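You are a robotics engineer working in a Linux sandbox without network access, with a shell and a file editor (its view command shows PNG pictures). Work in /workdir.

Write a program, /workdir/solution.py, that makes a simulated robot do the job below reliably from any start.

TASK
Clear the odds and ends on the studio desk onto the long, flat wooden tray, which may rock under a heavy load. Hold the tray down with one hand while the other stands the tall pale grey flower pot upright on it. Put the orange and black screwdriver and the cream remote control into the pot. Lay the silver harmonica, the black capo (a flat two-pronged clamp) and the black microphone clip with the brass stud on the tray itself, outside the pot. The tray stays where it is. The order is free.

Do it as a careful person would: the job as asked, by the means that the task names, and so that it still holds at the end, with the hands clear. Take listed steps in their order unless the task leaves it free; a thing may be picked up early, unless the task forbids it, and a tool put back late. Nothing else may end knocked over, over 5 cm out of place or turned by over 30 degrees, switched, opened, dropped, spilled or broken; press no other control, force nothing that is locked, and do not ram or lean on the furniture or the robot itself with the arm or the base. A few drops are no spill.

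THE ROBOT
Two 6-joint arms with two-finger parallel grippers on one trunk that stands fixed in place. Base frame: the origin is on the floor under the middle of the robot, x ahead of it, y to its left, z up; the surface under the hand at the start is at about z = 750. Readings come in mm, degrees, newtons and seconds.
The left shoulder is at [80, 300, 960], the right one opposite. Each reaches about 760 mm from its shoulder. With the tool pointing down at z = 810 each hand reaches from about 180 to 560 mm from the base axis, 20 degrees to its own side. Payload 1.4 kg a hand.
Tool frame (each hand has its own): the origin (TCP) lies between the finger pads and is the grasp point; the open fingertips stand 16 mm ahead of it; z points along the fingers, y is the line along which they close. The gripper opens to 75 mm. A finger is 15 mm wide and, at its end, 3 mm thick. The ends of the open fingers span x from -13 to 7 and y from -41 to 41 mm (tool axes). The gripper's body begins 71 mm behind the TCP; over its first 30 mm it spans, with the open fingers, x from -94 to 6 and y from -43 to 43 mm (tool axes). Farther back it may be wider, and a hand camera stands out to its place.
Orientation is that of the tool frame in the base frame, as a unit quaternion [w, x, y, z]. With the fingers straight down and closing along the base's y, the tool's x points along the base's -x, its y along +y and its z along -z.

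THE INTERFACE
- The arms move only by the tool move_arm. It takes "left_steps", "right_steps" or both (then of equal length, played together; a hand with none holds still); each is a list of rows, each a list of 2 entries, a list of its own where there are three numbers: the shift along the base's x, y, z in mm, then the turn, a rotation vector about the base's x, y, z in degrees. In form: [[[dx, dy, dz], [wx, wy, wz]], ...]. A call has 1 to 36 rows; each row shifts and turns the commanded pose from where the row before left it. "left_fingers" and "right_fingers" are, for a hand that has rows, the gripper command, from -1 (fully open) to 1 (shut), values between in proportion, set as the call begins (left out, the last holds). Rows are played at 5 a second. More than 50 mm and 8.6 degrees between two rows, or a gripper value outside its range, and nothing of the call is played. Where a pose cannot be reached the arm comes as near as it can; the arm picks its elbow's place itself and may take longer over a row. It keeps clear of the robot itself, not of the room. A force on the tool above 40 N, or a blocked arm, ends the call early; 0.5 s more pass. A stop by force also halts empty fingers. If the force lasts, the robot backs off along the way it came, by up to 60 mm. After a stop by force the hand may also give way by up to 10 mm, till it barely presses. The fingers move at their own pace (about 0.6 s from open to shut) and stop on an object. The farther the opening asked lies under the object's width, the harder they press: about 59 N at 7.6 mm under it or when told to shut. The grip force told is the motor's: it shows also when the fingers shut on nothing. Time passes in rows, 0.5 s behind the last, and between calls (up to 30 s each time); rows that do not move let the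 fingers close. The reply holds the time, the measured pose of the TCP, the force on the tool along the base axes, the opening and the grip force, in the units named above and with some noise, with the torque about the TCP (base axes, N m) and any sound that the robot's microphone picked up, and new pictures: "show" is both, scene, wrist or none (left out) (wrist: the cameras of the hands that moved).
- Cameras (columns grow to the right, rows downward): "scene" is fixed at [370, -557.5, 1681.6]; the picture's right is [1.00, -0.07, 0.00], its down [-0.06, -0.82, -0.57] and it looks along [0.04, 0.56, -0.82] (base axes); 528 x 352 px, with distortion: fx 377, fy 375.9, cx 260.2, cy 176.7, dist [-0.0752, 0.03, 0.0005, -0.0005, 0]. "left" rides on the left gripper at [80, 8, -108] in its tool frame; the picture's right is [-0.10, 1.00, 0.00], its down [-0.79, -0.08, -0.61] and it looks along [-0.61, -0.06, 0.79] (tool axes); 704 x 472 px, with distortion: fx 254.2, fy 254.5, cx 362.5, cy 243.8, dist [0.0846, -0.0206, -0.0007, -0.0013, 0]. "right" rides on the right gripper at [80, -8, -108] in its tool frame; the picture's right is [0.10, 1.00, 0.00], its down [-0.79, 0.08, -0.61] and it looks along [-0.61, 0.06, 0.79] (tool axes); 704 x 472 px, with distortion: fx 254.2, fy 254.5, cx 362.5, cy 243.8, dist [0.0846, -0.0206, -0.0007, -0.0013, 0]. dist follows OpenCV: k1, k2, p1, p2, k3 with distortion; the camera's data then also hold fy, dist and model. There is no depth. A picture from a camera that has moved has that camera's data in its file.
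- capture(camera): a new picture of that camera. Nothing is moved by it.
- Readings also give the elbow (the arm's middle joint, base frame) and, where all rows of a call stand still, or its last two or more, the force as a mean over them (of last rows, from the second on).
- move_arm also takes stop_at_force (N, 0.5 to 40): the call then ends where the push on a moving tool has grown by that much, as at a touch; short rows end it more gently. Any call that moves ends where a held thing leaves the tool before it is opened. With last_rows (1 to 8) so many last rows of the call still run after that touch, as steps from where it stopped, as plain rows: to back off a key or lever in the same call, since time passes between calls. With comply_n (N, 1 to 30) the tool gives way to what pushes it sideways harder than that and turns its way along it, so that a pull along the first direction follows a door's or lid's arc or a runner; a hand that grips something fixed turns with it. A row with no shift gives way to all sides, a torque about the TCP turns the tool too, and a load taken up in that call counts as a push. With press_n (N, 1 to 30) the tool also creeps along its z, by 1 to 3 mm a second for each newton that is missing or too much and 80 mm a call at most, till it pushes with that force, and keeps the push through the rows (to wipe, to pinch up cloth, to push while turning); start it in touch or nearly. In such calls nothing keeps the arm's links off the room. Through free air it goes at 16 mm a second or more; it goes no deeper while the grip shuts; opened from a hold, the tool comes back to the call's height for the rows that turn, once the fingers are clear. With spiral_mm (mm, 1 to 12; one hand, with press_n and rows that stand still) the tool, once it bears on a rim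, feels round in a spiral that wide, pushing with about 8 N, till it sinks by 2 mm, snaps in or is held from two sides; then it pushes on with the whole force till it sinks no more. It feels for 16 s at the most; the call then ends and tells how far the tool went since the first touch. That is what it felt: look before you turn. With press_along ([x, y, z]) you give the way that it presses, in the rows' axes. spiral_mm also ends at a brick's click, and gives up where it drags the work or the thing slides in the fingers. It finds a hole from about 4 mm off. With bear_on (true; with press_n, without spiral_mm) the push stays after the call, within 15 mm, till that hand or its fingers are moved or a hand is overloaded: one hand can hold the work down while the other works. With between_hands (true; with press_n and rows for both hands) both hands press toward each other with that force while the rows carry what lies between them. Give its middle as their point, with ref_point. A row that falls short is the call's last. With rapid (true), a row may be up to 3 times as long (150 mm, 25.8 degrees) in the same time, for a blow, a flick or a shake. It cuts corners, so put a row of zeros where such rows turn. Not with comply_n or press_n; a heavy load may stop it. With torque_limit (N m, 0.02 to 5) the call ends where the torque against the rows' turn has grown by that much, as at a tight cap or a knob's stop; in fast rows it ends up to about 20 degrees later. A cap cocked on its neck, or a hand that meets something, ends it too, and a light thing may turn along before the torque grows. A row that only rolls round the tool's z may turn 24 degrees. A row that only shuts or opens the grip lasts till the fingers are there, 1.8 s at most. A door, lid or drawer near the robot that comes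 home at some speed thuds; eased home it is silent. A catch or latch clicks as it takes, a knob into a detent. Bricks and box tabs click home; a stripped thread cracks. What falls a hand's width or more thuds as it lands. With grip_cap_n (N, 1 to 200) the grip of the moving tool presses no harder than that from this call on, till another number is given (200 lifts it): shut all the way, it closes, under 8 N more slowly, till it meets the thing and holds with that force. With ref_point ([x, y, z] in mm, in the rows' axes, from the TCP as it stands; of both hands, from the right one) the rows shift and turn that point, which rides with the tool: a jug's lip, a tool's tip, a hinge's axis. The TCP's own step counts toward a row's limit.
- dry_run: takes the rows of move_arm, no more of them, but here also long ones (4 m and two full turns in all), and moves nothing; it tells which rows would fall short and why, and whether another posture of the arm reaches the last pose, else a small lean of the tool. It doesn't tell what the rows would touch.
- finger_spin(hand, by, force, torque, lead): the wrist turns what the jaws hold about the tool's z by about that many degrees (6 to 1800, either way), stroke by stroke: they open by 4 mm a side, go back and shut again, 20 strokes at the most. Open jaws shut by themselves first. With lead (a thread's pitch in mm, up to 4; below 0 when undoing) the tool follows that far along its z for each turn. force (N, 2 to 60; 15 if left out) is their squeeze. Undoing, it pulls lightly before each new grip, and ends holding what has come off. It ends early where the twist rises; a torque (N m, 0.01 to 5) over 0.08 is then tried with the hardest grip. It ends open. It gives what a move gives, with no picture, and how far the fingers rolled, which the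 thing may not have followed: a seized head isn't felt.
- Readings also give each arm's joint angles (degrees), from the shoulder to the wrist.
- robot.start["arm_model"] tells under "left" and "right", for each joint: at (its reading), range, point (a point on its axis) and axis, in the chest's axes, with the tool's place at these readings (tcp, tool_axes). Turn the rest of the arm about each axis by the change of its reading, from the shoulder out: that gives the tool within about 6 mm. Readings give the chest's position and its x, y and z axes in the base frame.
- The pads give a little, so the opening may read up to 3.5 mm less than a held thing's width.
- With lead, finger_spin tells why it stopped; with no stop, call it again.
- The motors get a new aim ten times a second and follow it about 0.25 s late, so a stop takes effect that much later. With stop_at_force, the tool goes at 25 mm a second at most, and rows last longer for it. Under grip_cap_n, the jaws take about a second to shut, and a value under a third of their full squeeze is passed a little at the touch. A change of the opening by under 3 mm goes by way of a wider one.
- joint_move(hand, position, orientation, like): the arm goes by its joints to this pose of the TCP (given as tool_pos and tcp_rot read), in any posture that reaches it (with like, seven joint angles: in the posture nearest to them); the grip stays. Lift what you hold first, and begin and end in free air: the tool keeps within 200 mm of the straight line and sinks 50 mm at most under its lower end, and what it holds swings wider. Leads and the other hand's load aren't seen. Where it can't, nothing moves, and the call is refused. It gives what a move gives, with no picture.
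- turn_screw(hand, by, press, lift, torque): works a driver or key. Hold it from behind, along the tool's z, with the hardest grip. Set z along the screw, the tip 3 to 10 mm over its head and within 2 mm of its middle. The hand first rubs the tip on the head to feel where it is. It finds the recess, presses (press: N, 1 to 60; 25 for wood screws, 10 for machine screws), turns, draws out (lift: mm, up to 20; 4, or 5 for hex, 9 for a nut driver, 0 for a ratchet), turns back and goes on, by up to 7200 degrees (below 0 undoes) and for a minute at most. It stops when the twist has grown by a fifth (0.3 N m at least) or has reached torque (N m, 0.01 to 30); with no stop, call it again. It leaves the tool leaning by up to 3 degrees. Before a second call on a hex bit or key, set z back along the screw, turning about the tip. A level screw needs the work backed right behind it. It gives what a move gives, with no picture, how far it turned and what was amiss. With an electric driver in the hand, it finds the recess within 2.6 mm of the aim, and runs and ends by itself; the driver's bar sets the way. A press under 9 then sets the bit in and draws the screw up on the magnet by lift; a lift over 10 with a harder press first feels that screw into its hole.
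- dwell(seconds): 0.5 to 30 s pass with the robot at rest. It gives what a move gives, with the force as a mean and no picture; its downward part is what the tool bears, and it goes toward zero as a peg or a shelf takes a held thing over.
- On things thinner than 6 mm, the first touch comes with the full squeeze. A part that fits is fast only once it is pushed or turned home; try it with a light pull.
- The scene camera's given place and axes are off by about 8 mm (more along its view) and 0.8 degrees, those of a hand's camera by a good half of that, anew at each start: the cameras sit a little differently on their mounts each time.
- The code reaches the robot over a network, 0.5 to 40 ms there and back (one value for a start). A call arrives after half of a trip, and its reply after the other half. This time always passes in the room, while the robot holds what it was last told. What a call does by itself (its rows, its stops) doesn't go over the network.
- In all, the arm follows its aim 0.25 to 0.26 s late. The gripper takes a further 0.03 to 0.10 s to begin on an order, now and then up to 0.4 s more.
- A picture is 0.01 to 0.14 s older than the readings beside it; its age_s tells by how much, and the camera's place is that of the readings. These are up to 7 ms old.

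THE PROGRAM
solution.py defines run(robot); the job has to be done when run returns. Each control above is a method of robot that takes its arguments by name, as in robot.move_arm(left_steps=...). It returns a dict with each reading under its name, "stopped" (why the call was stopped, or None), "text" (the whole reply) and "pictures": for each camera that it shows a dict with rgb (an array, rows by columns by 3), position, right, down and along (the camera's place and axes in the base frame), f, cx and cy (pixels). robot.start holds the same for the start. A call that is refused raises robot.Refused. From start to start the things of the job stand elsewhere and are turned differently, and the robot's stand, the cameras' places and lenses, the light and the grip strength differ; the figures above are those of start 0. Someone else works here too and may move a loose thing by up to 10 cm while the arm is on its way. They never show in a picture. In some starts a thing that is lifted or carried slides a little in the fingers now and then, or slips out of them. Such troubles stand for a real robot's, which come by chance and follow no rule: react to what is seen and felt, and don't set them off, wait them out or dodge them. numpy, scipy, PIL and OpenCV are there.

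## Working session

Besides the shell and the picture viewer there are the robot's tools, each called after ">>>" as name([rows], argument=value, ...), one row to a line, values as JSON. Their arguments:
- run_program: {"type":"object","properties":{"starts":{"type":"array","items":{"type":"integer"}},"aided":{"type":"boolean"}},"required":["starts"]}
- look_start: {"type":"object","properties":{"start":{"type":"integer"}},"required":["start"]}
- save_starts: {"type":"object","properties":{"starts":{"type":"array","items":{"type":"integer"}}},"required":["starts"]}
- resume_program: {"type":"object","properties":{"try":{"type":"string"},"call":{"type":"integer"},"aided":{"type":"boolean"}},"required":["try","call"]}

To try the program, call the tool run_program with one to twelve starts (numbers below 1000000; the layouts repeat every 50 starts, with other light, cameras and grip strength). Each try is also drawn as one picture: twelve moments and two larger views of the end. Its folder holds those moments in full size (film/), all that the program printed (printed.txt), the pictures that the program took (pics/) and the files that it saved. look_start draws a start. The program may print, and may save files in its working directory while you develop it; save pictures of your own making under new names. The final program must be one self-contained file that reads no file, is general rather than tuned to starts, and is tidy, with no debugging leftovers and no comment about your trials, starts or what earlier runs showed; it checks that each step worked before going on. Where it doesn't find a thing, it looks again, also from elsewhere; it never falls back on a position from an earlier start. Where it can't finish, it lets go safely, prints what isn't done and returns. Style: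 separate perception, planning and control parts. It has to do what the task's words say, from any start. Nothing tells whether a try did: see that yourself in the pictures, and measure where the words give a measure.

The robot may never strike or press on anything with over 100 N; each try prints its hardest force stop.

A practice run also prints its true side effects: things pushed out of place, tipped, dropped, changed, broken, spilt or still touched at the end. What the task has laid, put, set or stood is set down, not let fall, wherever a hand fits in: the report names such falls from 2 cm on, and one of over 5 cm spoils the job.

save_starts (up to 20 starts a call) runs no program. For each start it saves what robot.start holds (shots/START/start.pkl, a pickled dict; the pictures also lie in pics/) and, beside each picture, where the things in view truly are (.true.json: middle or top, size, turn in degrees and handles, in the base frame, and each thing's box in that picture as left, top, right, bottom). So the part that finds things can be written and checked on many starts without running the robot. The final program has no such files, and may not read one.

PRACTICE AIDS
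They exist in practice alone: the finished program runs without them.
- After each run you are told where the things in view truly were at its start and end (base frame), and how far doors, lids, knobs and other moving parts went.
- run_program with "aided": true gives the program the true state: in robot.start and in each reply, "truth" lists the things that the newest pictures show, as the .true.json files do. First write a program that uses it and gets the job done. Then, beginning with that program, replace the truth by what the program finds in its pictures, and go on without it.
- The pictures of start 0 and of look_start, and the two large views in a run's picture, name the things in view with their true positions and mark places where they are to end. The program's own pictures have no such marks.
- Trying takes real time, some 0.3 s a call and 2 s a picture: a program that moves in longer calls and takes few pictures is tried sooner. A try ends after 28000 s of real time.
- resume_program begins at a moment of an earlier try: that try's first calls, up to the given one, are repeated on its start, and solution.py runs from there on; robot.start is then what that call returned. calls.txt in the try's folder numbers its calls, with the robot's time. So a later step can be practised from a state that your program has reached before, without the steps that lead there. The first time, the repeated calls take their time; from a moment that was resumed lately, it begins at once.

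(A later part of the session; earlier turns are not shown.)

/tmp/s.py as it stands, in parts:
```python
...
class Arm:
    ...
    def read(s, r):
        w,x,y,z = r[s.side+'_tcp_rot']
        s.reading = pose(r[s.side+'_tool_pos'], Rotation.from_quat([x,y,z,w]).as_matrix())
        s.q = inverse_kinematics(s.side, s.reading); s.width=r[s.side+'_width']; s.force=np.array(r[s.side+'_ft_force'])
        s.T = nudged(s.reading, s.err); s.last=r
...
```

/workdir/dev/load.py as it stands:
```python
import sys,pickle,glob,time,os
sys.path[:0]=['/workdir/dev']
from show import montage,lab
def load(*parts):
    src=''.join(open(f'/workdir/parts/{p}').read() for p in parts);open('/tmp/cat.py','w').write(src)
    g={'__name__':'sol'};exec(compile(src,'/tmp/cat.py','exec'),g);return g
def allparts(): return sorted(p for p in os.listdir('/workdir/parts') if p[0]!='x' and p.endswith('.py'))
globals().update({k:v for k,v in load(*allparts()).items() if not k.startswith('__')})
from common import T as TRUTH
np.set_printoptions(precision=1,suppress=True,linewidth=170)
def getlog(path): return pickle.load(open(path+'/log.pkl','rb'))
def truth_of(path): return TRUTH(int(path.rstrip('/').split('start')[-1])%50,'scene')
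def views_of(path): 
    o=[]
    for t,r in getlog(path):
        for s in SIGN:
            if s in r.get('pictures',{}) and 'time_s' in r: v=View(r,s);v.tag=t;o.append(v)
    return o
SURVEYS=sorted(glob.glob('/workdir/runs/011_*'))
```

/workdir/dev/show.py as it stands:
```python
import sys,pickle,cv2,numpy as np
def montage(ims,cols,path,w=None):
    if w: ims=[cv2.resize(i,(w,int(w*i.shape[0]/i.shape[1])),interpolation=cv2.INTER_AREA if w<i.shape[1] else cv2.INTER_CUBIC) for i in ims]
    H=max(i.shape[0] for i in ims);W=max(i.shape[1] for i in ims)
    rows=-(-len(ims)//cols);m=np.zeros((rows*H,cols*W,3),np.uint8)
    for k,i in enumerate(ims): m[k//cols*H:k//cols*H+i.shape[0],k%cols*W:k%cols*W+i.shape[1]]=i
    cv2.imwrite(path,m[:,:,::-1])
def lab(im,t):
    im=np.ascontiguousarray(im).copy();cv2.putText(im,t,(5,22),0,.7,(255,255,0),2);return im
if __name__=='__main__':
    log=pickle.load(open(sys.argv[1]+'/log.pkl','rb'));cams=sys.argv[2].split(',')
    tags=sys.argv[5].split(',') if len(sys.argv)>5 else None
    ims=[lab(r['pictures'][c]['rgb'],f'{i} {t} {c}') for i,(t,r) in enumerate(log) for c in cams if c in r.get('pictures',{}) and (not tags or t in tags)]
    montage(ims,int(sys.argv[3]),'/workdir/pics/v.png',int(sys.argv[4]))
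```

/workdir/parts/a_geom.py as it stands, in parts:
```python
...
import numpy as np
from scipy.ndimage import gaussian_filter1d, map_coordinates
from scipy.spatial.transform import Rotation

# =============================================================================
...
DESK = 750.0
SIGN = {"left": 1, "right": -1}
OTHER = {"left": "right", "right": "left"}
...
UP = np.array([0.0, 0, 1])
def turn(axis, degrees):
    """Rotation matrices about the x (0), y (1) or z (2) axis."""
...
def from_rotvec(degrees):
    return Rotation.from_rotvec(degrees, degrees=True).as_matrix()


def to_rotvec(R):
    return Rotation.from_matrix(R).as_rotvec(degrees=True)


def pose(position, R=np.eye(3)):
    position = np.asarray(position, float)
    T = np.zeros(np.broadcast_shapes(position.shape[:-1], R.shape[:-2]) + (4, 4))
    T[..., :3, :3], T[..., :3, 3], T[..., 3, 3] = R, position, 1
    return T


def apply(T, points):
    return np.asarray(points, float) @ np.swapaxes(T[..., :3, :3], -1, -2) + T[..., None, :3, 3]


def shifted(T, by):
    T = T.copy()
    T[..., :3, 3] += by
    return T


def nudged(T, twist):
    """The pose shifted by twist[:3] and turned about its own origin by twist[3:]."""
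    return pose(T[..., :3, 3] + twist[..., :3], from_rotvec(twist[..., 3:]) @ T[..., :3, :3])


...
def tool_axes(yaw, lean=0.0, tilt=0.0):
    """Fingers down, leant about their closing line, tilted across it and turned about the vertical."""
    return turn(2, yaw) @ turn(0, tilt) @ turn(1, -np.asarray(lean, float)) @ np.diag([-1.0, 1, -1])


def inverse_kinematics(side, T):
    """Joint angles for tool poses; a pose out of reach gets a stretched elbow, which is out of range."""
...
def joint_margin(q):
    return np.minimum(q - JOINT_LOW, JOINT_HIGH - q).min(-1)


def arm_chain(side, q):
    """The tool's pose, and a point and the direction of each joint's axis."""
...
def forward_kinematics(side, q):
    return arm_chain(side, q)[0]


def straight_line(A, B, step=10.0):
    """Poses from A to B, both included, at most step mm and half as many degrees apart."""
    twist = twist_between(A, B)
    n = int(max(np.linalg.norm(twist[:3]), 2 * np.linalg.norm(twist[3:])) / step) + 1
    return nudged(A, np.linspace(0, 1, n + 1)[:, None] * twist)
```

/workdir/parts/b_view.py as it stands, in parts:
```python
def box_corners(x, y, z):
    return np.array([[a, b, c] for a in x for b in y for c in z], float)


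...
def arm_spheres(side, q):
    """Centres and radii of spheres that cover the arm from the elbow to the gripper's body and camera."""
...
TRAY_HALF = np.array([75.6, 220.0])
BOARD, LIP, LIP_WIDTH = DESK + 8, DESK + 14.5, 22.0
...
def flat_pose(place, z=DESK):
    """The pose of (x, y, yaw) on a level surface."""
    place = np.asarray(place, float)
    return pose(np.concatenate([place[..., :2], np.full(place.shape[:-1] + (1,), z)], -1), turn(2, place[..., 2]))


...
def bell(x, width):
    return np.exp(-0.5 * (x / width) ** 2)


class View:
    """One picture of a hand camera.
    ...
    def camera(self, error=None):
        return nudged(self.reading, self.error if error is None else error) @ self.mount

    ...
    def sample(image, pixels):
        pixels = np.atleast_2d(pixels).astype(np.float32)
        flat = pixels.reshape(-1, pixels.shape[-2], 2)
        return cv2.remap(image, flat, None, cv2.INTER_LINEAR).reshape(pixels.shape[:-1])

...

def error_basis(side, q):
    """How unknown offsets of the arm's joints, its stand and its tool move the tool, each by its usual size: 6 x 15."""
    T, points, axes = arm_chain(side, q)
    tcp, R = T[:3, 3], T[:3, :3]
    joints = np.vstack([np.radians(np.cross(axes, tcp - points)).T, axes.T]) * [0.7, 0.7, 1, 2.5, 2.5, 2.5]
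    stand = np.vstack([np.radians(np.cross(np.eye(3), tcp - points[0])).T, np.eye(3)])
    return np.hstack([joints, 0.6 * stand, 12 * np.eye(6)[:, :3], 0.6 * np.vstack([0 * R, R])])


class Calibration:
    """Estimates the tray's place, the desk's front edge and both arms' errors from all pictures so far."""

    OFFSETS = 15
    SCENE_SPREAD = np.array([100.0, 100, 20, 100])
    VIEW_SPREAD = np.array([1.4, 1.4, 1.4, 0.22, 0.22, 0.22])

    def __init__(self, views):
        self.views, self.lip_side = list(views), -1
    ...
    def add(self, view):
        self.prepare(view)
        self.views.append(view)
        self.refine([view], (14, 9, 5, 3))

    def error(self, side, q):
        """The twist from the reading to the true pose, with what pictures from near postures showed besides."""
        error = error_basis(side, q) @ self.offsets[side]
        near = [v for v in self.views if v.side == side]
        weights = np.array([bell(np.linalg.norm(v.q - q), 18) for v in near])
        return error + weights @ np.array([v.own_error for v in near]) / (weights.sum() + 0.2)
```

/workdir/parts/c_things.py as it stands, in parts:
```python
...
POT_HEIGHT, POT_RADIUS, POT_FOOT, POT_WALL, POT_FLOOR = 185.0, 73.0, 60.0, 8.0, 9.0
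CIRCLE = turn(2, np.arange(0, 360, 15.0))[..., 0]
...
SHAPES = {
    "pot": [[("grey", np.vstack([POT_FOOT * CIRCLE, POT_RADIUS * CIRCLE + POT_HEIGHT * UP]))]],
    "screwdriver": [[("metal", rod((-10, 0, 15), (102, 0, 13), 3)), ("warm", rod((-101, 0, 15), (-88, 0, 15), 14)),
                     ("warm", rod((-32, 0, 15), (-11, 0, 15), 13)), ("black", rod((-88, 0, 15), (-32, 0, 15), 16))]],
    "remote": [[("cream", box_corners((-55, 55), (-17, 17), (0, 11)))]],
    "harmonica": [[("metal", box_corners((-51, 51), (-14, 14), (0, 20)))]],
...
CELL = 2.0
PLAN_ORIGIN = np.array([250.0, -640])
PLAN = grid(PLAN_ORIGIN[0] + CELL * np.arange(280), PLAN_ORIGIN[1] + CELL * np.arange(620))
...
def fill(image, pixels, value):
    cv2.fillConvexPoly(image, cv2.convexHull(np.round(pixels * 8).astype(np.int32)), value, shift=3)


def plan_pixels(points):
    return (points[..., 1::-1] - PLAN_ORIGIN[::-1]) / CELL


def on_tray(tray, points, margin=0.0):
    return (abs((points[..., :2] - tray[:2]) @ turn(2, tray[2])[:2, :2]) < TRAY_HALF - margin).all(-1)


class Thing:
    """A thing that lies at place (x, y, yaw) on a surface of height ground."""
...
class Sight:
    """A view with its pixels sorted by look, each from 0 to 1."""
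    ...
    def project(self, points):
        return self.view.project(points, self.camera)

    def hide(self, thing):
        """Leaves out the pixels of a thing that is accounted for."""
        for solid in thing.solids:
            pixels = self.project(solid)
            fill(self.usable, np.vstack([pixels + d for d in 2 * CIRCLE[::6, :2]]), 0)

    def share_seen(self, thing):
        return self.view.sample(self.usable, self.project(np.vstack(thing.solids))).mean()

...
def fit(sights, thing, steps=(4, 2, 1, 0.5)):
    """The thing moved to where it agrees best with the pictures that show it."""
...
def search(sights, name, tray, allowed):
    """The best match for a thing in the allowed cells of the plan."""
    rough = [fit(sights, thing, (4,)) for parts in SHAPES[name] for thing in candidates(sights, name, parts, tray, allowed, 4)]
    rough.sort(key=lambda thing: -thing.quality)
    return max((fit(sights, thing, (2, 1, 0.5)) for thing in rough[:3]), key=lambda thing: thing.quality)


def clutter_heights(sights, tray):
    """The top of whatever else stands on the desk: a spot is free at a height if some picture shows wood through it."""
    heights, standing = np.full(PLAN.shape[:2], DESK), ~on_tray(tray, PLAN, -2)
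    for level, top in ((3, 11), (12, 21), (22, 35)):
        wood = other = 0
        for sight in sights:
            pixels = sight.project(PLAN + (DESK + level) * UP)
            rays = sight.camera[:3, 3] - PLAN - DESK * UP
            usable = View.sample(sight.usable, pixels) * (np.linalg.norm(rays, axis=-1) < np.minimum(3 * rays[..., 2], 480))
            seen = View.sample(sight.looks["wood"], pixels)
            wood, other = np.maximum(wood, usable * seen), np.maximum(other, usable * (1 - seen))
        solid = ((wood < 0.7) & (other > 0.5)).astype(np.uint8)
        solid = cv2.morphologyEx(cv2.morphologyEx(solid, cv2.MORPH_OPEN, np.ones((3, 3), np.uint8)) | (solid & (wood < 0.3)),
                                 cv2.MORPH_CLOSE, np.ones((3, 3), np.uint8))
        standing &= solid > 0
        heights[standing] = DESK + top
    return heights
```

View /workdir/pics/v.png

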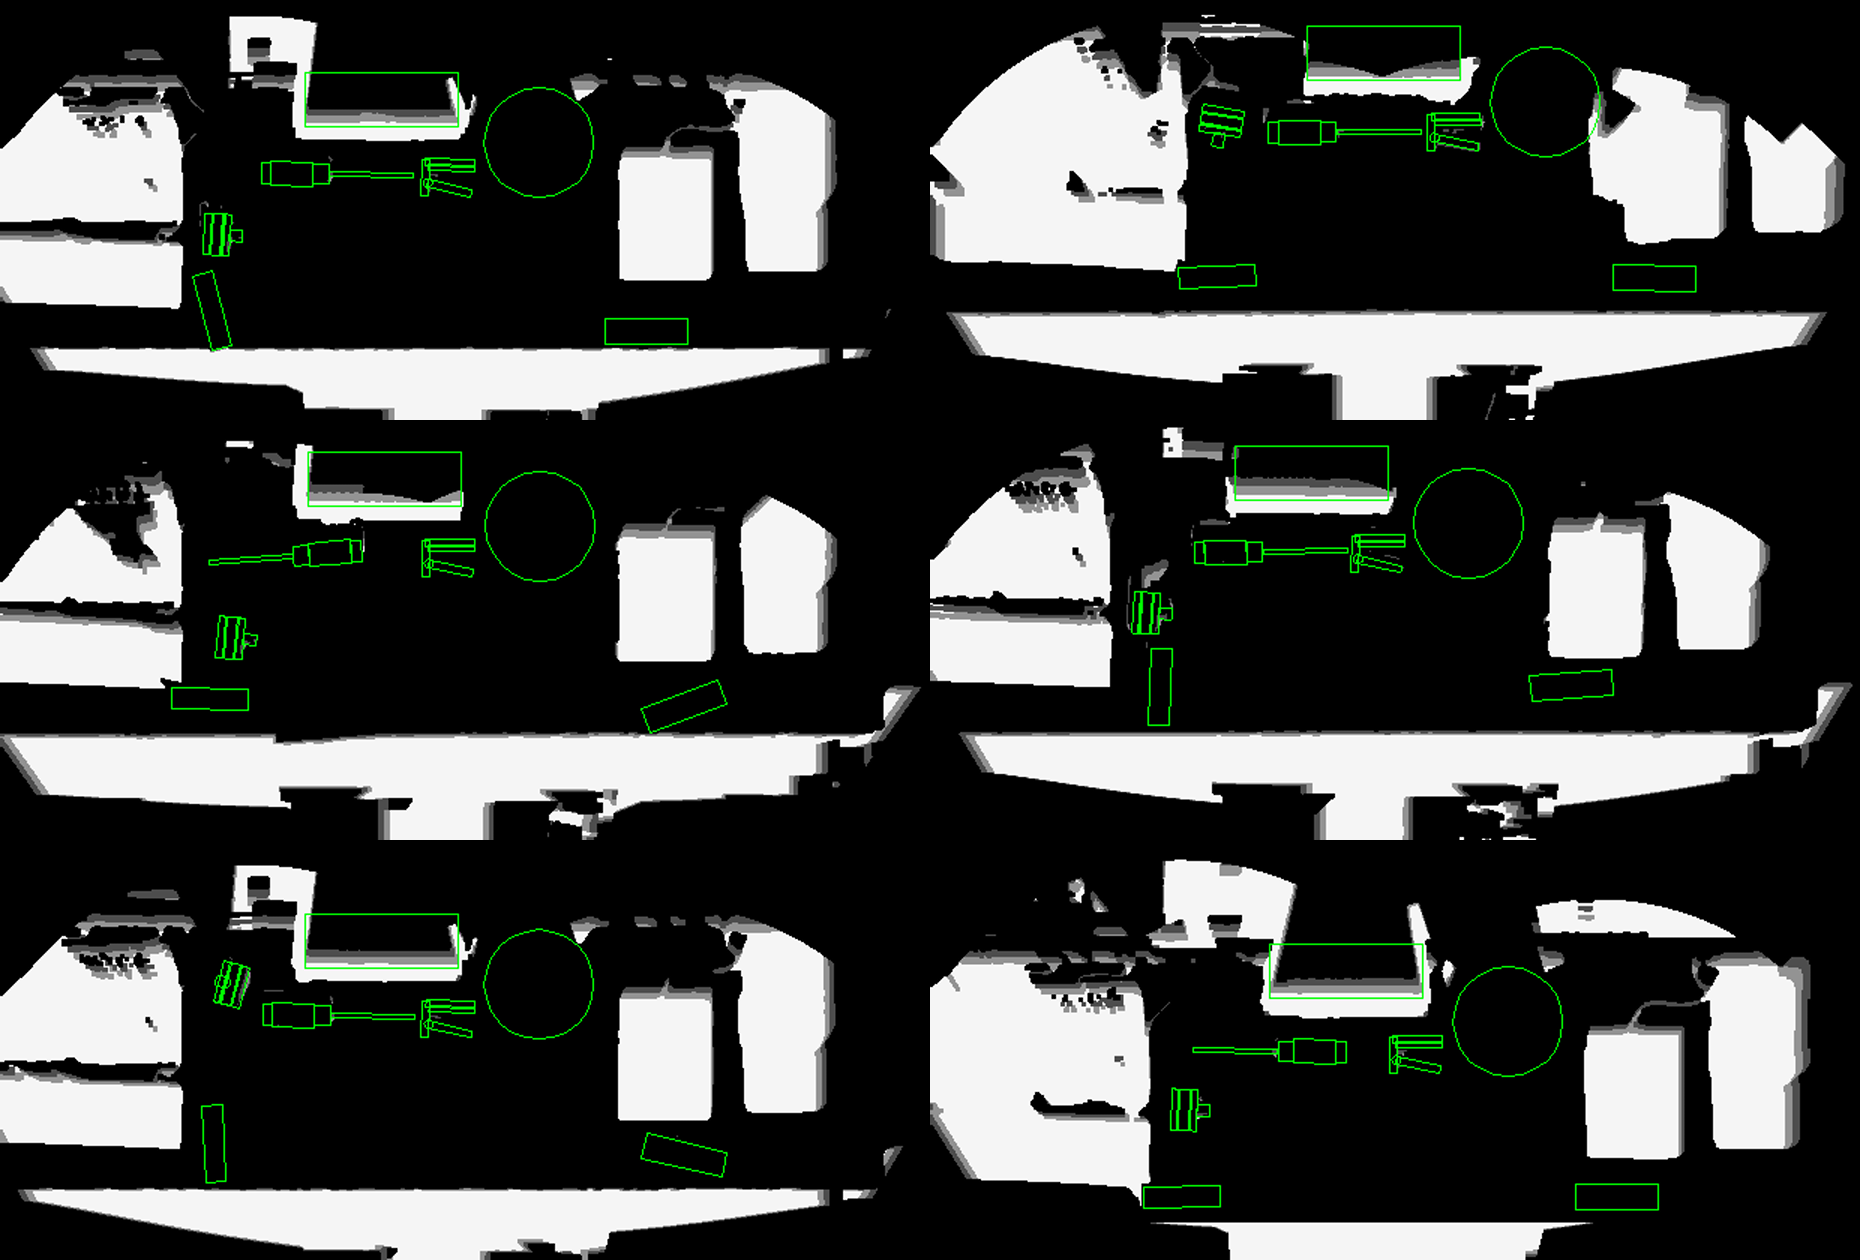

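```bash
cd /workdir; python3 -c "import scipy;print(scipy.__version__)"; python3 - <<'E'
s=open('parts/c_things.py').read()
s=s[:s.index('\n\ndef clutter_heights')]
open('parts/c_things.py','w').write(s)
s=open('parts/a_geom.py').read()
s=s.replace('''    return Rotation.from_rotvec(degrees, degrees=True).as_matrix()''','''    degrees = np.array(degrees, float)
    return Rotation.from_rotvec(degrees.reshape(-1, 3), degrees=True).as_matrix().reshape(degrees.shape + (3,))''')
s=s.replace('''    return Rotation.from_matrix(R).as_rotvec(degrees=True)''','''    return Rotation.from_matrix(R.reshape(-1, 3, 3)).as_rotvec(degrees=True).reshape(R.shape[:-1])''')
s=s.replace("from scipy.ndimage import gaussian_filter1d, map_coordinates\n","from scipy.ndimage import gaussian_filter1d\nfrom scipy.sparse.csgraph import dijkstra\n")
open('parts/a_geom.py','w').write(s)
s=open('parts/b_view.py').read()
a=s.index('def error_basis');b=s.index('class Calibration')
s=s[:a]+'''def error_basis(side, q):
    """How unknown offsets of the arm's joints, its stand and its tool move the tool, each by its usual size: 6 x 15."""
    T, points, axes = arm_chain(side, q)
    tcp, R = T[..., None, :3, 3], T[..., :3, :3]
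    unit, none = np.broadcast_to(np.eye(3), R.shape), np.zeros(R.shape)
    shifts = [np.radians(np.cross(axes, tcp - points)), np.radians(np.cross(unit, tcp - points[..., :1, :])), unit, none]
    turns = [axes, unit, none, np.swapaxes(R, -1, -2)]
    sizes = np.array([0.7, 0.7, 1, 2.5, 2.5, 2.5] + [0.6] * 3 + [12] * 3 + [0.6] * 3)
    return np.swapaxes(np.concatenate([np.concatenate(shifts, -2), np.concatenate(turns, -2)], -1), -1, -2) * sizes


'''+s[b:]
a=s.index('    def error(self, side, q)')
s=s[:a]+'''    def error(self, side, q):
        """The twist from the reading to the true pose, with what pictures from near postures showed besides."""
        near = [v for v in self.views if v.side == side]
        weights = bell(np.linalg.norm(np.array([v.q for v in near]) - q[..., None, :], axis=-1), 18)
        besides = weights @ np.array([v.own_error for v in near]) / (weights.sum(-1, keepdims=True) + 0.2)
        return error_basis(side, q) @ self.offsets[side] + besides

    def joints(self, side, T):
        """The joint readings at which the tool truly has these poses."""
        q = inverse_kinematics(side, T)
        for _ in range(2):
            q = inverse_kinematics(side, nudged(T, -self.error(side, q)))
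        return q
'''
open('parts/b_view.py','w').write(s)
E
cat > parts/d_desk.py <<'E'


SURE, DOUBTFUL = 0.62, 0.45
CLUTTER_LEVELS = ((3, 11), (12, 21), (22, 35))

# Fixed equipment that stands taller than the clutter, from the desk's front edge (x) and the tablet's middle (y).
EQUIPMENT = [((278, 395), (-122, 126), 35), ((297, 395), (-122, 126), 50), ((312, 395), (-122, 126), 80), ((345, 395), (-122, 126), 112),
             ((372, 900), (-900, 900), 50), ((470, 900), (-900, 900), 700), ((165, 900), (325, 900), 50), ((60, 900), (480, 900), 250),
             ((120, 900), (-900, -495), 50)]
BOOM_MICROPHONE = np.linspace([63, -500, 1089], [90, -760, 1128], 8), 36.0


class Desk:
    """What is known of the desk: the tray, the things on it and the clutter between them."""

    def __init__(self, views):
        self.calibration, self.things = Calibration(views), {}
        self.wood_seen, self.other_seen = np.zeros((2, len(CLUTTER_LEVELS)) + PLAN.shape[:2], np.float32)
        sights = [Sight(view, self.tray) for view in views]
        for name in SHAPES:
            self.find(name, sights)
        for sight in sights:
            self.note_clutter(sight)

    @property
    def tray(self):
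        return self.calibration.tray

    @property
    def front(self):
        return self.calibration.scene[3]

    def find(self, name, sights, near=None):
        """Searches the desk, or only the surroundings of a place, and tells whether the thing is there."""
        allowed = (PLAN[..., 0] > self.front) & (PLAN[..., 0] < self.front + 360) & (abs(PLAN[..., 1] - self.tray[1]) < 520)
        if near is not None:
            allowed &= np.linalg.norm(PLAN[..., :2] - near[:2], axis=-1) < 135
        self.things.pop(name, None)
        for sight in sights:
            sight.hide(self.things.values())
        thing = search(sights, name, self.tray, allowed)
        if thing.quality > DOUBTFUL:
            self.things[name] = thing
        return name in self.things

    def take_in(self, view):
        """Adds a picture to the calibration and gives it sorted by look."""
        self.calibration.add(view)
        return Sight(view, self.tray)

    def check(self, name, sight):
        """Fits a thing anew in a picture, follows it if it was moved, and tells whether it is there."""
        known = self.things.pop(name)
        sight.hide(self.things.values())
        self.things[name] = fit([sight], known, (6, 3, 1.5, 0.7))
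        if self.things[name].quality < SURE + 0.08:
            kept = self.things[name]
            if not self.find(name, [sight], known.place) or self.things[name].quality < kept.quality + 0.05:
                self.things[name] = kept
        if self.things[name].quality < DOUBTFUL:
            del self.things[name]
        return name in self.things

    def note_clutter(self, sight):
        """A spot is free at a height if some picture shows wood through it."""
        sight.hide(self.things.values())
        rays = sight.camera[:3, 3] - PLAN - DESK * UP
        in_range = np.linalg.norm(rays, axis=-1) < np.minimum(3 * rays[..., 2], 480)
        for k, (level, _) in enumerate(CLUTTER_LEVELS):
            pixels = sight.project(PLAN + (DESK + level) * UP)
            usable, wood = View.sample(sight.usable, pixels) * in_range, View.sample(sight.looks["wood"], pixels)
            self.wood_seen[k] = np.maximum(self.wood_seen[k], usable * wood)
            self.other_seen[k] = np.maximum(self.other_seen[k], usable * (1 - wood))

    def anchor(self):
        return np.array([self.front, self.things["tablet"].place[1] if "tablet" in self.things else self.tray[1] + 52, 0])

    def heights(self, without=()):
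        """The plan of everything that stands on the desk but the pot: the height of its top in each cell."""
        heights = np.full(PLAN.shape[:2], DESK, np.float32)
        standing, square = ~on_tray(self.tray, PLAN, -2) & (PLAN[..., 0] > self.front + 12), np.ones((3, 3), np.uint8)
        for wood, other, (_, top) in zip(self.wood_seen, self.other_seen, CLUTTER_LEVELS):
            solid = cv2.morphologyEx((standing & (wood < 0.7) & (other > 0.5)).astype(np.uint8), cv2.MORPH_OPEN, square)
            _, labels, stats, _ = cv2.connectedComponentsWithStats(cv2.morphologyEx(solid, cv2.MORPH_CLOSE, square))
            standing = (labels > 0) & (stats[labels, 4] * CELL ** 2 > 1200)
            heights[standing] = DESK + top
        lip = self.calibration.lip_side * (TRAY_HALF[0] - np.array([0, LIP_WIDTH]))
        long = (-TRAY_HALF[1], TRAY_HALF[1])
        solids = [apply(flat_pose(self.tray, 0.0), box_corners(x, long, [top])) for x, top in (((-75, 75), BOARD), (lip, LIP))]
        solids += [box_corners(x, y, [DESK + top]) + self.anchor() for x, y, top in EQUIPMENT]
        solids += [solid for name, thing in self.things.items() if name not in ("pot", "tablet", *without) for solid in thing.solids]
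        for solid in solids:
            layer = np.zeros_like(heights)
            fill(layer, plan_pixels(solid), float(solid[:, 2].max()))
            heights = np.maximum(heights, layer)
        return heights
E
python3 - <<'E'
s=open('/workdir/parts/c_things.py').read()
a=s.index('    def hide(');b=s.index('    def share_seen')
s=s[:a]+'''    def hide(self, things):
        """Leaves out the pixels of things that are accounted for."""
        self.usable = self.view.usable.copy()
        for solid in (solid for thing in things for solid in thing.solids):
            pixels = self.project(solid)
            fill(self.usable, np.vstack([pixels + d for d in 2 * CIRCLE[::6, :2]]), 0)

'''+s[b:]
open('/workdir/parts/c_things.py','w').write(s)
E
cat > parts/e_plan.py <<'E'


# =============================================================================
# Planning: grasps, places to set things down, and free ways between them
# =============================================================================

OPEN = 75.0
HOVER, LIFT = 60.0, 45.0
PARKED = {"left": pose([310, 330, 900], tool_axes(0, 5)), "right": pose([300, -250, 900], tool_axes(10, 5))}


def hand_points(width):
    """Points on the fingers and the gripper's body in tool axes, and the clearance that each of them needs."""
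    points, margins = [], []
    for z, back, thick, margin in ((16, 2, 3, 3), (8, -6, 5, 3), (0, -16, 7.5, 3.5), (-18, -40, 13, 4), (-38, -67, 19, 5), (-58, -94, 25, 7)):
        across = np.array([-1, 1])[:, None] * (width / 2 + np.array([0, thick]))
        points.append(box_corners(np.linspace(back, 7, 2 + (7 - back) // 30), across.ravel(), [z]))
        margins += [margin] * len(points[-1])
    points.append(np.vstack([box_corners((-94, -60, -25, 8), (-17, 17), [-62]), box_corners((-94, -43, 8), (-50, 50), (-80, -101))]))
    return np.vstack(points), np.array(margins + [8] * len(points[-1]), float)


def outer_points(thing):
    """Points spread over a thing's outside, in its own axes."""
    if thing.name == "pot":
        return np.vstack([(POT_FOOT + (POT_RADIUS - POT_FOOT) * f) * CIRCLE[::2] + f * POT_HEIGHT * UP for f in (0, 0.2, 0.6, 1)])
    points = []
    for _, corners in thing.parts:
        low, high = corners.min(0), corners.max(0)
        points.append(box_corners(*[np.linspace(a, b, 2 + int(b - a) // 28) for a, b in zip(low, high)]))
    points = np.vstack(points)
    return points[np.unique(np.round(points / 9), axis=0, return_index=True)[1]]


class Obstacles:
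    """Distances to all that one arm has to keep clear of."""

    TOPS = DESK + np.array([8, 14.5, 21, 35, 50, 80, 112, 250, 700], np.float32)

    def __init__(self, desk, side, other_pose=None, without=()):
        self.desk, self.side = desk, side
        self.pot = None if "pot" in without else desk.things.get("pot")
        heights = desk.heights(without)
        layers = [cv2.distanceTransform((heights < below + 0.6).astype(np.uint8), cv2.DIST_L2, 5) for below in [DESK, *self.TOPS[:-1]]]
        self.layers = np.minimum(np.stack(layers, -1), 1000) * CELL
        other = PARKED[OTHER[side]] if other_pose is None else other_pose
        centres, radii = arm_spheres(OTHER[side], inverse_kinematics(OTHER[side], other))
        self.centres = np.vstack([centres[[1, 2, 4, 5, 7, 10, 15]], apply(other, [[-5, 0, -10], [-40, 0, -65]]), BOOM_MICROPHONE[0] + desk.anchor()])
        self.radii = np.r_[radii[[1, 2, 4, 5, 7, 10, 15]] + 15, 50, 85, [BOOM_MICROPHONE[1]] * len(BOOM_MICROPHONE[0])]

    def distance(self, points, ground=DESK, open_pot=False):
        """The surface of height ground, and all below it, is left out."""
        points, first = points.astype(np.float32), int(ground > DESK)
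        i, j = (np.clip(np.round((points[..., k] - PLAN_ORIGIN[k]) / CELL), 0, PLAN.shape[k] - 1).astype(int) for k in (0, 1))
        distance = np.sqrt((self.layers[i, j, first:] ** 2 + np.maximum(points[..., 2:] - self.TOPS[first:], 0) ** 2).min(-1))
        centres = self.centres.astype(np.float32)
        squares = (points ** 2).sum(-1, keepdims=True) - 2 * points @ centres.T + (centres ** 2).sum(-1)
        distance = np.minimum(distance, (np.sqrt(np.maximum(squares, 0)) - self.radii.astype(np.float32)).min(-1))
        if self.pot is not None:
            height = points[..., 2] - self.pot.ground
            outside = np.linalg.norm(points[..., :2] - self.pot.place[:2], axis=-1) - np.interp(height, [0, POT_HEIGHT], [POT_FOOT, POT_RADIUS])
            beside = np.maximum(outside, -outside - POT_WALL) if open_pot else outside
            distance = np.minimum(distance, np.hypot(np.maximum(beside, 0), np.maximum(height - POT_HEIGHT, 0)))
        return distance

    def gaps(self, T, width, load=None, ground=DESK, open_pot=False):
        """For tool poses: the gap at each point of the hand, the arm and the load, its height, and the gap it needs."""
        hand, margins = hand_points(width)
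        if load is not None:
            hand, margins = np.vstack([hand, load]), np.r_[margins, 4 + 0.04 * np.linalg.norm(load, axis=1)]
        centres, radii = arm_spheres(self.side, inverse_kinematics(self.side, T))
        points, radii = np.concatenate([apply(T, hand), centres], -2), np.r_[np.zeros(len(hand)), radii]
        margins = np.r_[margins, [12] * 9, [8] * 7]
        return self.distance(points, ground, open_pot) - radii, points[..., 2] - radii - ground, margins

    def room(self, T, width, load=None, ground=DESK, open_pot=False):
        """The least gap as a multiple of the gap needed; fingers and load may touch the ground."""
        gaps, heights, margins = self.gaps(T, width, load, ground, open_pot)
        count = len(hand_points(width)[0])
        bulky = np.r_[np.nonzero(margins[:count] >= 5)[0], np.arange(-16, 0)]
        return np.minimum((gaps / margins).min(-1), (1.5 * heights[..., bulky] / margins[bulky]).min(-1))

    def reach(self, T):
        """How far the joints stay from their limits, in degrees."""
        margin = joint_margin(inverse_kinematics(self.side, T))
        near = margin > -12
        if near.any():
            margin[near] = joint_margin(self.desk.calibration.joints(self.side, T[near]))
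        return margin


def route(obstacles, start, goal, width, load=None):
    """Tool poses from start to goal between which the joints can go straight, or None."""
    side, random = obstacles.side, np.random.default_rng(1)
    ends = inverse_kinematics(side, np.stack([start, goal]))

    def slack(T):
        gaps, heights, margins = obstacles.gaps(T, width, load)
        return np.minimum(gaps, heights) - margins - 14

    end_slack = slack(np.stack([start, goal])) - 3

    def clear(T):
        away = [np.linalg.norm(T[:, :3, 3] - end[:3, 3], axis=1)[:, None] for end in (start, goal)]
        return (slack(T) >= np.minimum(np.minimum(*[s + 0.06 * d for s, d in zip(end_slack, away)]), 0)).all(-1)

    def passable(a, b):
        return clear(forward_kinematics(side, np.linspace(a, b, 3 + int(abs(b - a).max() / 1.6)))).all()

    if passable(*ends):
        return np.stack([start, goal])
    for spread in (14, 30):
        along = np.clip(random.uniform(-0.3, 1.3, (900, 1)), 0, 1)
        nodes = ends[0] + along * (ends[1] - ends[0]) + spread * random.uniform(0.3, 1, (900, 1)) * random.normal(size=(900, 6)) * [0.7, 0.8, 1, 1, 1, 1.4]
        nodes = nodes[joint_margin(nodes) > 5]
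        nodes = np.vstack([ends, nodes[clear(forward_kinematics(side, nodes))][:130]])
        places = forward_kinematics(side, nodes)[:, :3, 3]
        costs = np.linalg.norm(places[:, None] - places, axis=-1) + 2 * np.linalg.norm(nodes[:, None] - nodes, axis=-1) + 20
        tested = set()
        for _ in range(350):
            before, way = dijkstra(costs, indices=0, return_predecessors=True)[1], [1]
            while way[-1] > 0:
                way.append(before[way[-1]])
            if way[-1] < 0:
                break
            for a, b in zip(way, way[1:]):
                if (a, b) not in tested and not passable(nodes[a], nodes[b]):
                    costs[a, b] = costs[b, a] = 0
                    break
                tested.add((a, b))
            else:
                return np.concatenate([start[None], forward_kinematics(side, nodes[way[-2:0:-1]]), goal[None]])
    return None


# Ways to grip each thing, in its own axes: the place (x, y), the direction across which the fingers close, the
# width there, the opening to come with, the height that the fingertips have to get under, and the grip's merit.
GRIPS = {
    "screwdriver": [(x, 0, 0, 32, opening, 18, merit + opening / 60) for x, merit in ((-76, 0.3), (-60, 0.2), (-46, 0)) for opening in (48, 58)],
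    "remote": [(sign * x, 0, 0, 34, opening, 11, x / 80 + opening / 60) for x in (12, 28, 42) for sign in (-1, 1) for opening in (48, 60)],
    "harmonica": [(x, 0, 0, 28, opening, 18, opening / 60 - abs(x) / 80) for x in (-30, -15, 0, 15, 30) for opening in (44, 58)],
    "capo": [(4, 2, 90, 43, 66, 8, 0.9), (18, -12, 90, 16, 34, 9, 0.5), (18, -22, 90, 16, 36, 9, 0.4),
             (-15, -12, 79, 9, 30, 8, 0.4), (-17, -21, 79, 9, 32, 8, 0.3)],
    "clip": [(0, -8, 0, 52, OPEN, 20, 0.9), (0, -8, 90, 55, OPEN, 12, 0.6), (0, -8, 0, 52, 68, 20, 0.6)],
}
POT_GRIP_DEPTH = 20.0


class Grasp:
    """The tool's pose at a thing, and the thing's pose in the tool's axes once the fingers have shut."""

    def __init__(self, side, thing, T, skew, width, opening, score):
        self.side, self.thing, self.pose, self.width, self.opening, self.score = side, thing, T, width, opening, score
        squared = pose(T[:3, 3], turn(2, -skew) @ T[:3, :3])
        self.in_hand = np.linalg.inv(squared) @ thing.pose
        self.load = apply(self.in_hand, outer_points(thing))


def options(*choices):
    return [a.ravel() for a in np.meshgrid(*choices, indexing="ij")]


def merit(obstacles, T, width, above, load=None, ground=DESK, open_pot=False):
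    """Scores poses, to be reached from the given height, by room and reach; -inf where they won't do."""
    score = np.full(len(T), -np.inf)
    reach = obstacles.reach(T)
    able = np.nonzero(reach > 1)[0]
    reach[able] = np.minimum(reach[able], 1 + obstacles.reach(shifted(T[able], above * UP)))
    able = np.nonzero(reach > 1)[0]
    room = obstacles.room(T[able], width, load, ground, open_pot)
    score[able] = np.where(room >= 1, 2 - 2 / np.clip(room, 1, 4) + np.minimum(reach[able], 8) / 12, -np.inf)
    return score


def grasps(obstacles, thing):
    """All ways to grasp a flat-lying thing with one hand, best first."""
    skew, flip, lean, tilt = options([-24, -12, 0, 12, 24] if thing.name == "capo" else [-10, 0, 10], [0, 180], np.arange(-30, 43, 6), np.arange(-28, 29, 4))
    mirror = -1 if thing.parts is SHAPES["capo"][1] else 1
    found = []
    for x, y, direction, width, opening, height, worth in GRIPS[thing.name]:
        if thing.parts is SHAPES["clip"][1]:
            y, width = y / 3, min(width, 55 if direction else 42)
        R = tool_axes(thing.place[2] + mirror * direction + skew + flip, lean, tilt)
        slope = abs(np.sin(np.radians(tilt)))
        bite = height - (width / 2 + 3 + (width / 2) * (thing.name in ("remote", "harmonica"))) * slope
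        pads = R @ [1.0, 0, 16] - 0.6 * height * R @ [0.5, 0, 1]
        T = pose(apply(thing.pose, [[x, mirror * y, 0]]) - pads, R)
        T[:, 2, 3] = thing.ground - (R[:, 2] @ hand_points(opening)[0].T).min(1)
        score = np.full(len(T), -np.inf)
        able = bite > 3
        score[able] = merit(obstacles, T[able], opening, HOVER, ground=thing.ground)
        score += worth - 4 / np.clip(bite, 3, 12) - abs(skew) / 40 - abs(tilt) / 40 - (lean / 60) ** 2
        found += [(score[k], T[k], skew[k], width, opening) for k in np.nonzero(np.isfinite(score))[0]]
    found.sort(key=lambda entry: -entry[0])
    return (Grasp(obstacles.side, thing, *entry[1:], entry[0]) for entry in found)


def pot_grasps(obstacles, pot):
    """Ways to pinch the pot's rim, best first."""
    yaw, edge, lean = options(np.arange(-70, 71, 5), [-1, 1], np.arange(24, 55, 6))
    T = pose(apply(pot.pose, [[0, 0, POT_HEIGHT - POT_GRIP_DEPTH]]) + (POT_RADIUS - 4) * edge[:, None] * turn(2, yaw)[..., 1], tool_axes(yaw, lean))
    sideways = abs(inverse_kinematics(obstacles.side, T)[:, 4] - 90)
    score = merit(obstacles, T, 52, HOVER, open_pot=True) - abs(lean - 42) / 30 - sideways / 40
    return (Grasp(obstacles.side, pot, T[k], 0, 9, 52, score[k]) for k in np.argsort(-score) if np.isfinite(score[k]))


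def flat_middle(desk):
    """The frame in the middle of the tray's flat part, with y to the robot's left."""
    return flat_pose(desk.tray, BOARD) @ pose([-desk.calibration.lip_side * LIP_WIDTH / 2, 0, 0])


def set_downs(obstacles, grasp, spots, turns):
    """Tool poses that stand the held thing on the tray at these spots, turned so, and their scores."""
    places = np.c_[apply(flat_middle(obstacles.desk), spots)[:, :2], grasp.thing.place[2] + turns]
    T = flat_pose(places, BOARD) @ np.linalg.inv(grasp.in_hand)
    above_lip = grasp.load[apply(grasp.in_hand, [[0, 0, 0]])[0] @ grasp.in_hand[:3, 2] + 16 < grasp.load @ grasp.in_hand[:3, 2]]
    load = above_lip if grasp.thing.name == "pot" else grasp.load
    return T, merit(obstacles, T, min(grasp.opening, grasp.width + 22), LIFT, load, BOARD) - abs(turns) / 200


def lay_pose(obstacles, grasp, pot_spot):
    """Where on the tray to lay a thing: well inside its edges, and as far from the pot as may be."""
    x, y, turns = options([-24, -12, 0, 12, 24], np.arange(-190, 191, 10), np.arange(-135, 136, 15))
    spots, axes = np.c_[x, y, 0 * x], turn(2, grasp.thing.place[2] + turns - obstacles.desk.tray[2])
    outline = apply(pose(spots, axes), outer_points(grasp.thing))[..., :2]
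    inside = (TRAY_HALF - [LIP_WIDTH / 2, 0] - abs(outline)).min((1, 2))
    from_pot = abs(outline[..., 1] - pot_spot).min(1) - POT_RADIUS
    able = (inside > 12) & (from_pot > 15)
    T, score = set_downs(obstacles, grasp, spots[able], turns[able])
    score += np.minimum(inside[able], 24) / 20 + from_pot[able] / 50
    return T[np.argmax(score)] if np.isfinite(score).any() else None


def pot_pose(obstacles, grasp, spot):
    turns = np.arange(-40, 41, 4)
    spots = np.tile([-4.0 * obstacles.desk.calibration.lip_side, spot, 0], (len(turns), 1))
    T, score = set_downs(obstacles, grasp, spots, turns)
    score -= abs(inverse_kinematics(obstacles.side, T)[:, 4] - 90) / 40
    return T[np.argmax(score)] if np.isfinite(score).any() else None


def holding_pose(obstacles, pot_spot):
    """Where the shut fingers press on the tray, far from the pot."""
    x, y, yaw, lean = options([-40, -20, 0, 20, 40], SIGN[obstacles.side] * np.arange(20, 201, 10), np.arange(-60, 61, 15), [-8, 0, 8, 16])
    R = tool_axes(yaw, lean)
    T = pose(apply(flat_middle(obstacles.desk), np.c_[x, y, 0 * x]) - R @ [5.0, 0, 16], R)
    score = merit(obstacles, T, 0, HOVER, ground=BOARD) + np.minimum(abs(y - pot_spot), 280) / 100 - abs(x) / 80 - abs(lean) / 40 - abs(yaw) / 150
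    return T[np.argmax(score)] if np.isfinite(score).any() else None


def insertion(obstacles, grasp):
    """Tool poses that lower the held thing into the pot, its long end first, and how far it is from the floor then."""
    pot, random, n = obstacles.pot, np.random.default_rng(2), 2500
    gripped_at = np.linalg.inv(grasp.in_hand)[0, 3]
    corners = outer_points(grasp.thing)
    end = np.array([corners[:, 0].max() * (1 if gripped_at < 0 else -1), 0, corners[:, 2].mean()])
    tip, axis = apply(grasp.in_hand, [end])[0], grasp.in_hand[:3, 0] * np.sign(end[0])
    upright = Rotation.align_vectors([-UP], [axis])[0].as_matrix()
    R = from_rotvec(random.normal(size=(n, 3)) * [16, 16, 0]) @ turn(2, random.uniform(0, 360, n)) @ upright
    fall = random.uniform(8, 100, n)
    spots = pot.pose[:3, 3] + np.c_[random.normal(size=(n, 2)) * 18, POT_FLOOR + fall]
    T = pose(spots - R @ tip, R)
    score = merit(obstacles, T, grasp.width + 16, 30, grasp.load, open_pot=True) - fall / 40
    for k in np.argsort(-score)[:min(6, np.isfinite(score).sum())]:
        entries = np.r_[np.zeros((1, 3)), random.normal(size=(59, 3)) * 14]
        entries = from_rotvec(entries[np.argsort(np.linalg.norm(entries, axis=1))]) @ R[k]
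        mouth = pot.pose[:3, 3] + (POT_HEIGHT + 32) * UP
        for entry in entries[obstacles.reach(pose(mouth - entries @ tip, entries)) > 1][:5]:
            way = straight_line(pose(mouth, entry), pose(spots[k], R[k]), 15) @ pose(-tip)
            if obstacles.reach(way).min() > 0 and obstacles.room(way, grasp.width + 16, grasp.load, open_pot=True).min() >= 1:
                return way, score[k], fall[k]
    return None
E
cat > dev/world.py <<'E'
# layouts built from the saved truth, for trying the planner without the robot
from load import *
import copy
NAMES={'pot':'flower pot','screwdriver':'cross screwdriver','remote':'remote control','capo':'capo','clip':'microphone clip','harmonica':'harmonica'}
def base():
    if not os.path.exists('/tmp/base.pkl'):
        D=Desk(views_of(SURVEYS[0]));pickle.dump((D.wood_seen,D.other_seen),open('/tmp/base.pkl','wb'))
    return pickle.load(open('/tmp/base.pkl','rb'))
W,O=base()
class Cal:
    def joints(s,side,T): return inverse_kinematics(side,T)
def layout(k):
    t={}
    for c in('left','right','scene'): t.update(TRUTH(k,c))
    o=np.array(t['capo']['centre'][:2])-[574,-48];D=Desk.__new__(Desk);C=D.calibration=Cal();tr=t['keyboard tray']
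    C.tray=np.r_[tr['centre'][:2],(tr['yaw']+180)%180-90];C.scene=np.r_[C.tray,348+o[0]];C.lip_side=-1 if tr['yaw']<0 else 1
    sh=(int(round((o[0]+2)/2)),int(round((o[1]-50)/2)));D.wood_seen=np.roll(W,sh,(1,2));D.other_seen=np.roll(O,sh,(1,2))
    D.things={'tablet':Thing('tablet',SHAPES['tablet'][0],[680+o[0],42+o[1],0],DESK)}
    for n,tn in NAMES.items():
        c=np.array(t[tn]['centre'][:2],float);yaw=t[tn]['yaw']+{'remote':90,'capo':90,'clip':90}.get(n,0);v=0
        if n=='clip':
            if t[tn]['tilt']: v=1
            else: c+=turn(2,yaw)[:2,1]*9
        D.things[n]=Thing(n,SHAPES[n][v],np.r_[c,0 if n=='pot' else yaw],DESK)
    return D
def describe(T):
    R=T[:3,:3];tilt=np.degrees(np.arcsin(R[2,1]));yaw=np.degrees(np.arctan2(-R[0,1],R[1,1]));M=(turn(2,yaw)@turn(0,tilt)).T@R
    return '[%d %d %d y%d l%d t%d]'%(*T[:3,3],yaw,np.degrees(np.arctan2(M[0,2],-M[2,2])),tilt)
E
cat > dev/tg.py <<'E'
from world import *
name=sys.argv[1];seen=set()
for k in range(50):
    D=layout(k);key=tuple(D.things[name].place.round())
    if key in seen: continue
    seen.add(key);out=[];t0=time.time()
    for without in ([(),('pot',)] if name in('capo',) else [()]):
      for side in SIGN:
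        ob=Obstacles(D,side,without=without);g=next((pot_grasps if name=='pot' else grasps)(ob,D.things[name]),None)
        out.append('-' if g is None else '%s %.1f w%d %s'%(side[0],g.score,g.width,describe(g.pose)))
    print(k,D.things[name].place.round(),' | '.join(out),'%.1fs'%(time.time()-t0))
E
cd dev; python3 tg.py capo; python3 tg.py pot
```

```text
1.16.1
0 [524. -48.   0.] l 1.3 w43 [525 -39 769 y-78 l29 t4] | r 1.2 w9 [505 -61 770 y79 l6 t-16] | l 1.3 w43 [525 -40 772 y-78 l24 t8] | r 1.8 w43 [526 -48 771 y90 l6 t-8] 1.0s
1 [574. -98.   0.] l 0.2 w9 [554 -108 771 y79 l-12 t-24] | r 1.2 w9 [555 -111 770 y79 l6 t-16] | l 0.2 w9 [554 -108 771 y79 l-12 t-24] | r 1.7 w43 [576 -95 770 y-90 l-6 t8] 0.9s
2 [524.   2.   0.] l 1.3 w43 [525 10 769 y-78 l29 t4] | r 1.2 w9 [505 -11 770 y79 l6 t-16] | l 1.6 w43 [526 8 772 y-90 l17 t8] | r 1.6 w43 [526 0 772 y90 l17 t-8] 1.1s
3 [574. -48.   0.] l 0.8 w9 [556 -58 769 y79 l-12 t-16] | r 1.2 w9 [555 -61 770 y79 l6 t-16] | l 0.8 w9 [556 -58 769 y79 l-12 t-16] | r 1.4 w43 [575 -52 769 y78 l29 t-4] 0.7s
4 [624.   2.   0.] l 0.8 w9 [604 -8 771 y79 l-12 t-24] | r 0.2 w9 [602 -22 773 y79 l18 t-24] | l 0.8 w9 [604 -8 771 y79 l-12 t-24] | r 0.8 w9 [605 -17 770 y79 l36 t-12] 0.5s
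11 [624. -48.   0.] l 0.4 w9 [604 -58 771 y79 l-12 t-28] | r 0.7 w9 [604 -64 772 y79 l17 t-20] | l 0.4 w9 [604 -58 771 y79 l-12 t-28] | r 0.9 w9 [606 -67 769 y79 l36 t-8] 0.5s
20 [574.   2.   0.] l 1.2 w43 [575 11 769 y-78 l36 t4] | r 1.0 w9 [555 -14 770 y79 l17 t-12] | l 1.2 w43 [575 11 769 y-78 l36 t4] | r 1.3 w43 [575 -3 769 y78 l36 t-4] 0.8s
25 [524. -98.   0.] l 1.2 w43 [525 -88 769 y-78 l36 t4] | r 1.2 w9 [505 -111 770 y79 l6 t-16] | l 1.2 w43 [525 -88 769 y-78 l36 t4] | r 1.8 w43 [526 -98 771 y90 l6 t-8] 1.0s
36 [624. -98.   0.] l -0.8 w9 [605 -101 773 y-89 l42 t28] | r 0.9 w9 [604 -112 772 y79 l12 t-20] | l -0.8 w9 [605 -101 773 y-89 l42 t28] | r 1.0 w9 [606 -116 769 y79 l29 t-8] 0.6s
0 [ 570. -170.    0.] - | r 1.8 w9 [576 -238 915 y5 l42 t0] 0.2s
1 [ 620. -220.    0.] - | r 1.9 w9 [602 -153 915 y14 l42 t0] 0.1s
2 [ 570. -120.    0.] l 0.5 w9 [604 -60 915 y-29 l54 t0] | r 1.8 w9 [540 -57 915 y25 l42 t0] 0.1s
3 [ 620. -170.    0.] - | r 1.9 w9 [596 -105 915 y20 l42 t0] 0.1s
4 [ 670. -120.    0.] - | r 1.4 w9 [640 -57 915 y25 l48 t0] 0.1s
7 [ 619. -233.    0.] - | r 1.9 w9 [619 -302 915 y0 l42 t0] 0.2s
11 [ 670. -170.    0.] - | r 1.4 w9 [676 -238 915 y5 l48 t0] 0.1s
20 [ 631. -123.    0.] - | r 1.9 w9 [642 -190 915 y10 l42 t0] 0.1s
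22 [ 620. -120.    0.] - | r 1.9 w9 [590 -57 915 y25 l42 t0] 0.1s
25 [ 570. -220.    0.] - | r 1.9 w9 [570 -289 915 y0 l42 t0] 0.2s
26 [ 614. -174.    0.] - | r 1.9 w9 [590 -109 915 y20 l42 t0] 0.1s
36 [ 670. -220.    0.] - | r 1.7 w9 [658 -287 915 y-10 l42 t0] 0.1s
38 [ 631. -171.    0.] - | r 1.9 w9 [607 -106 915 y20 l42 t0] 0.1s
```

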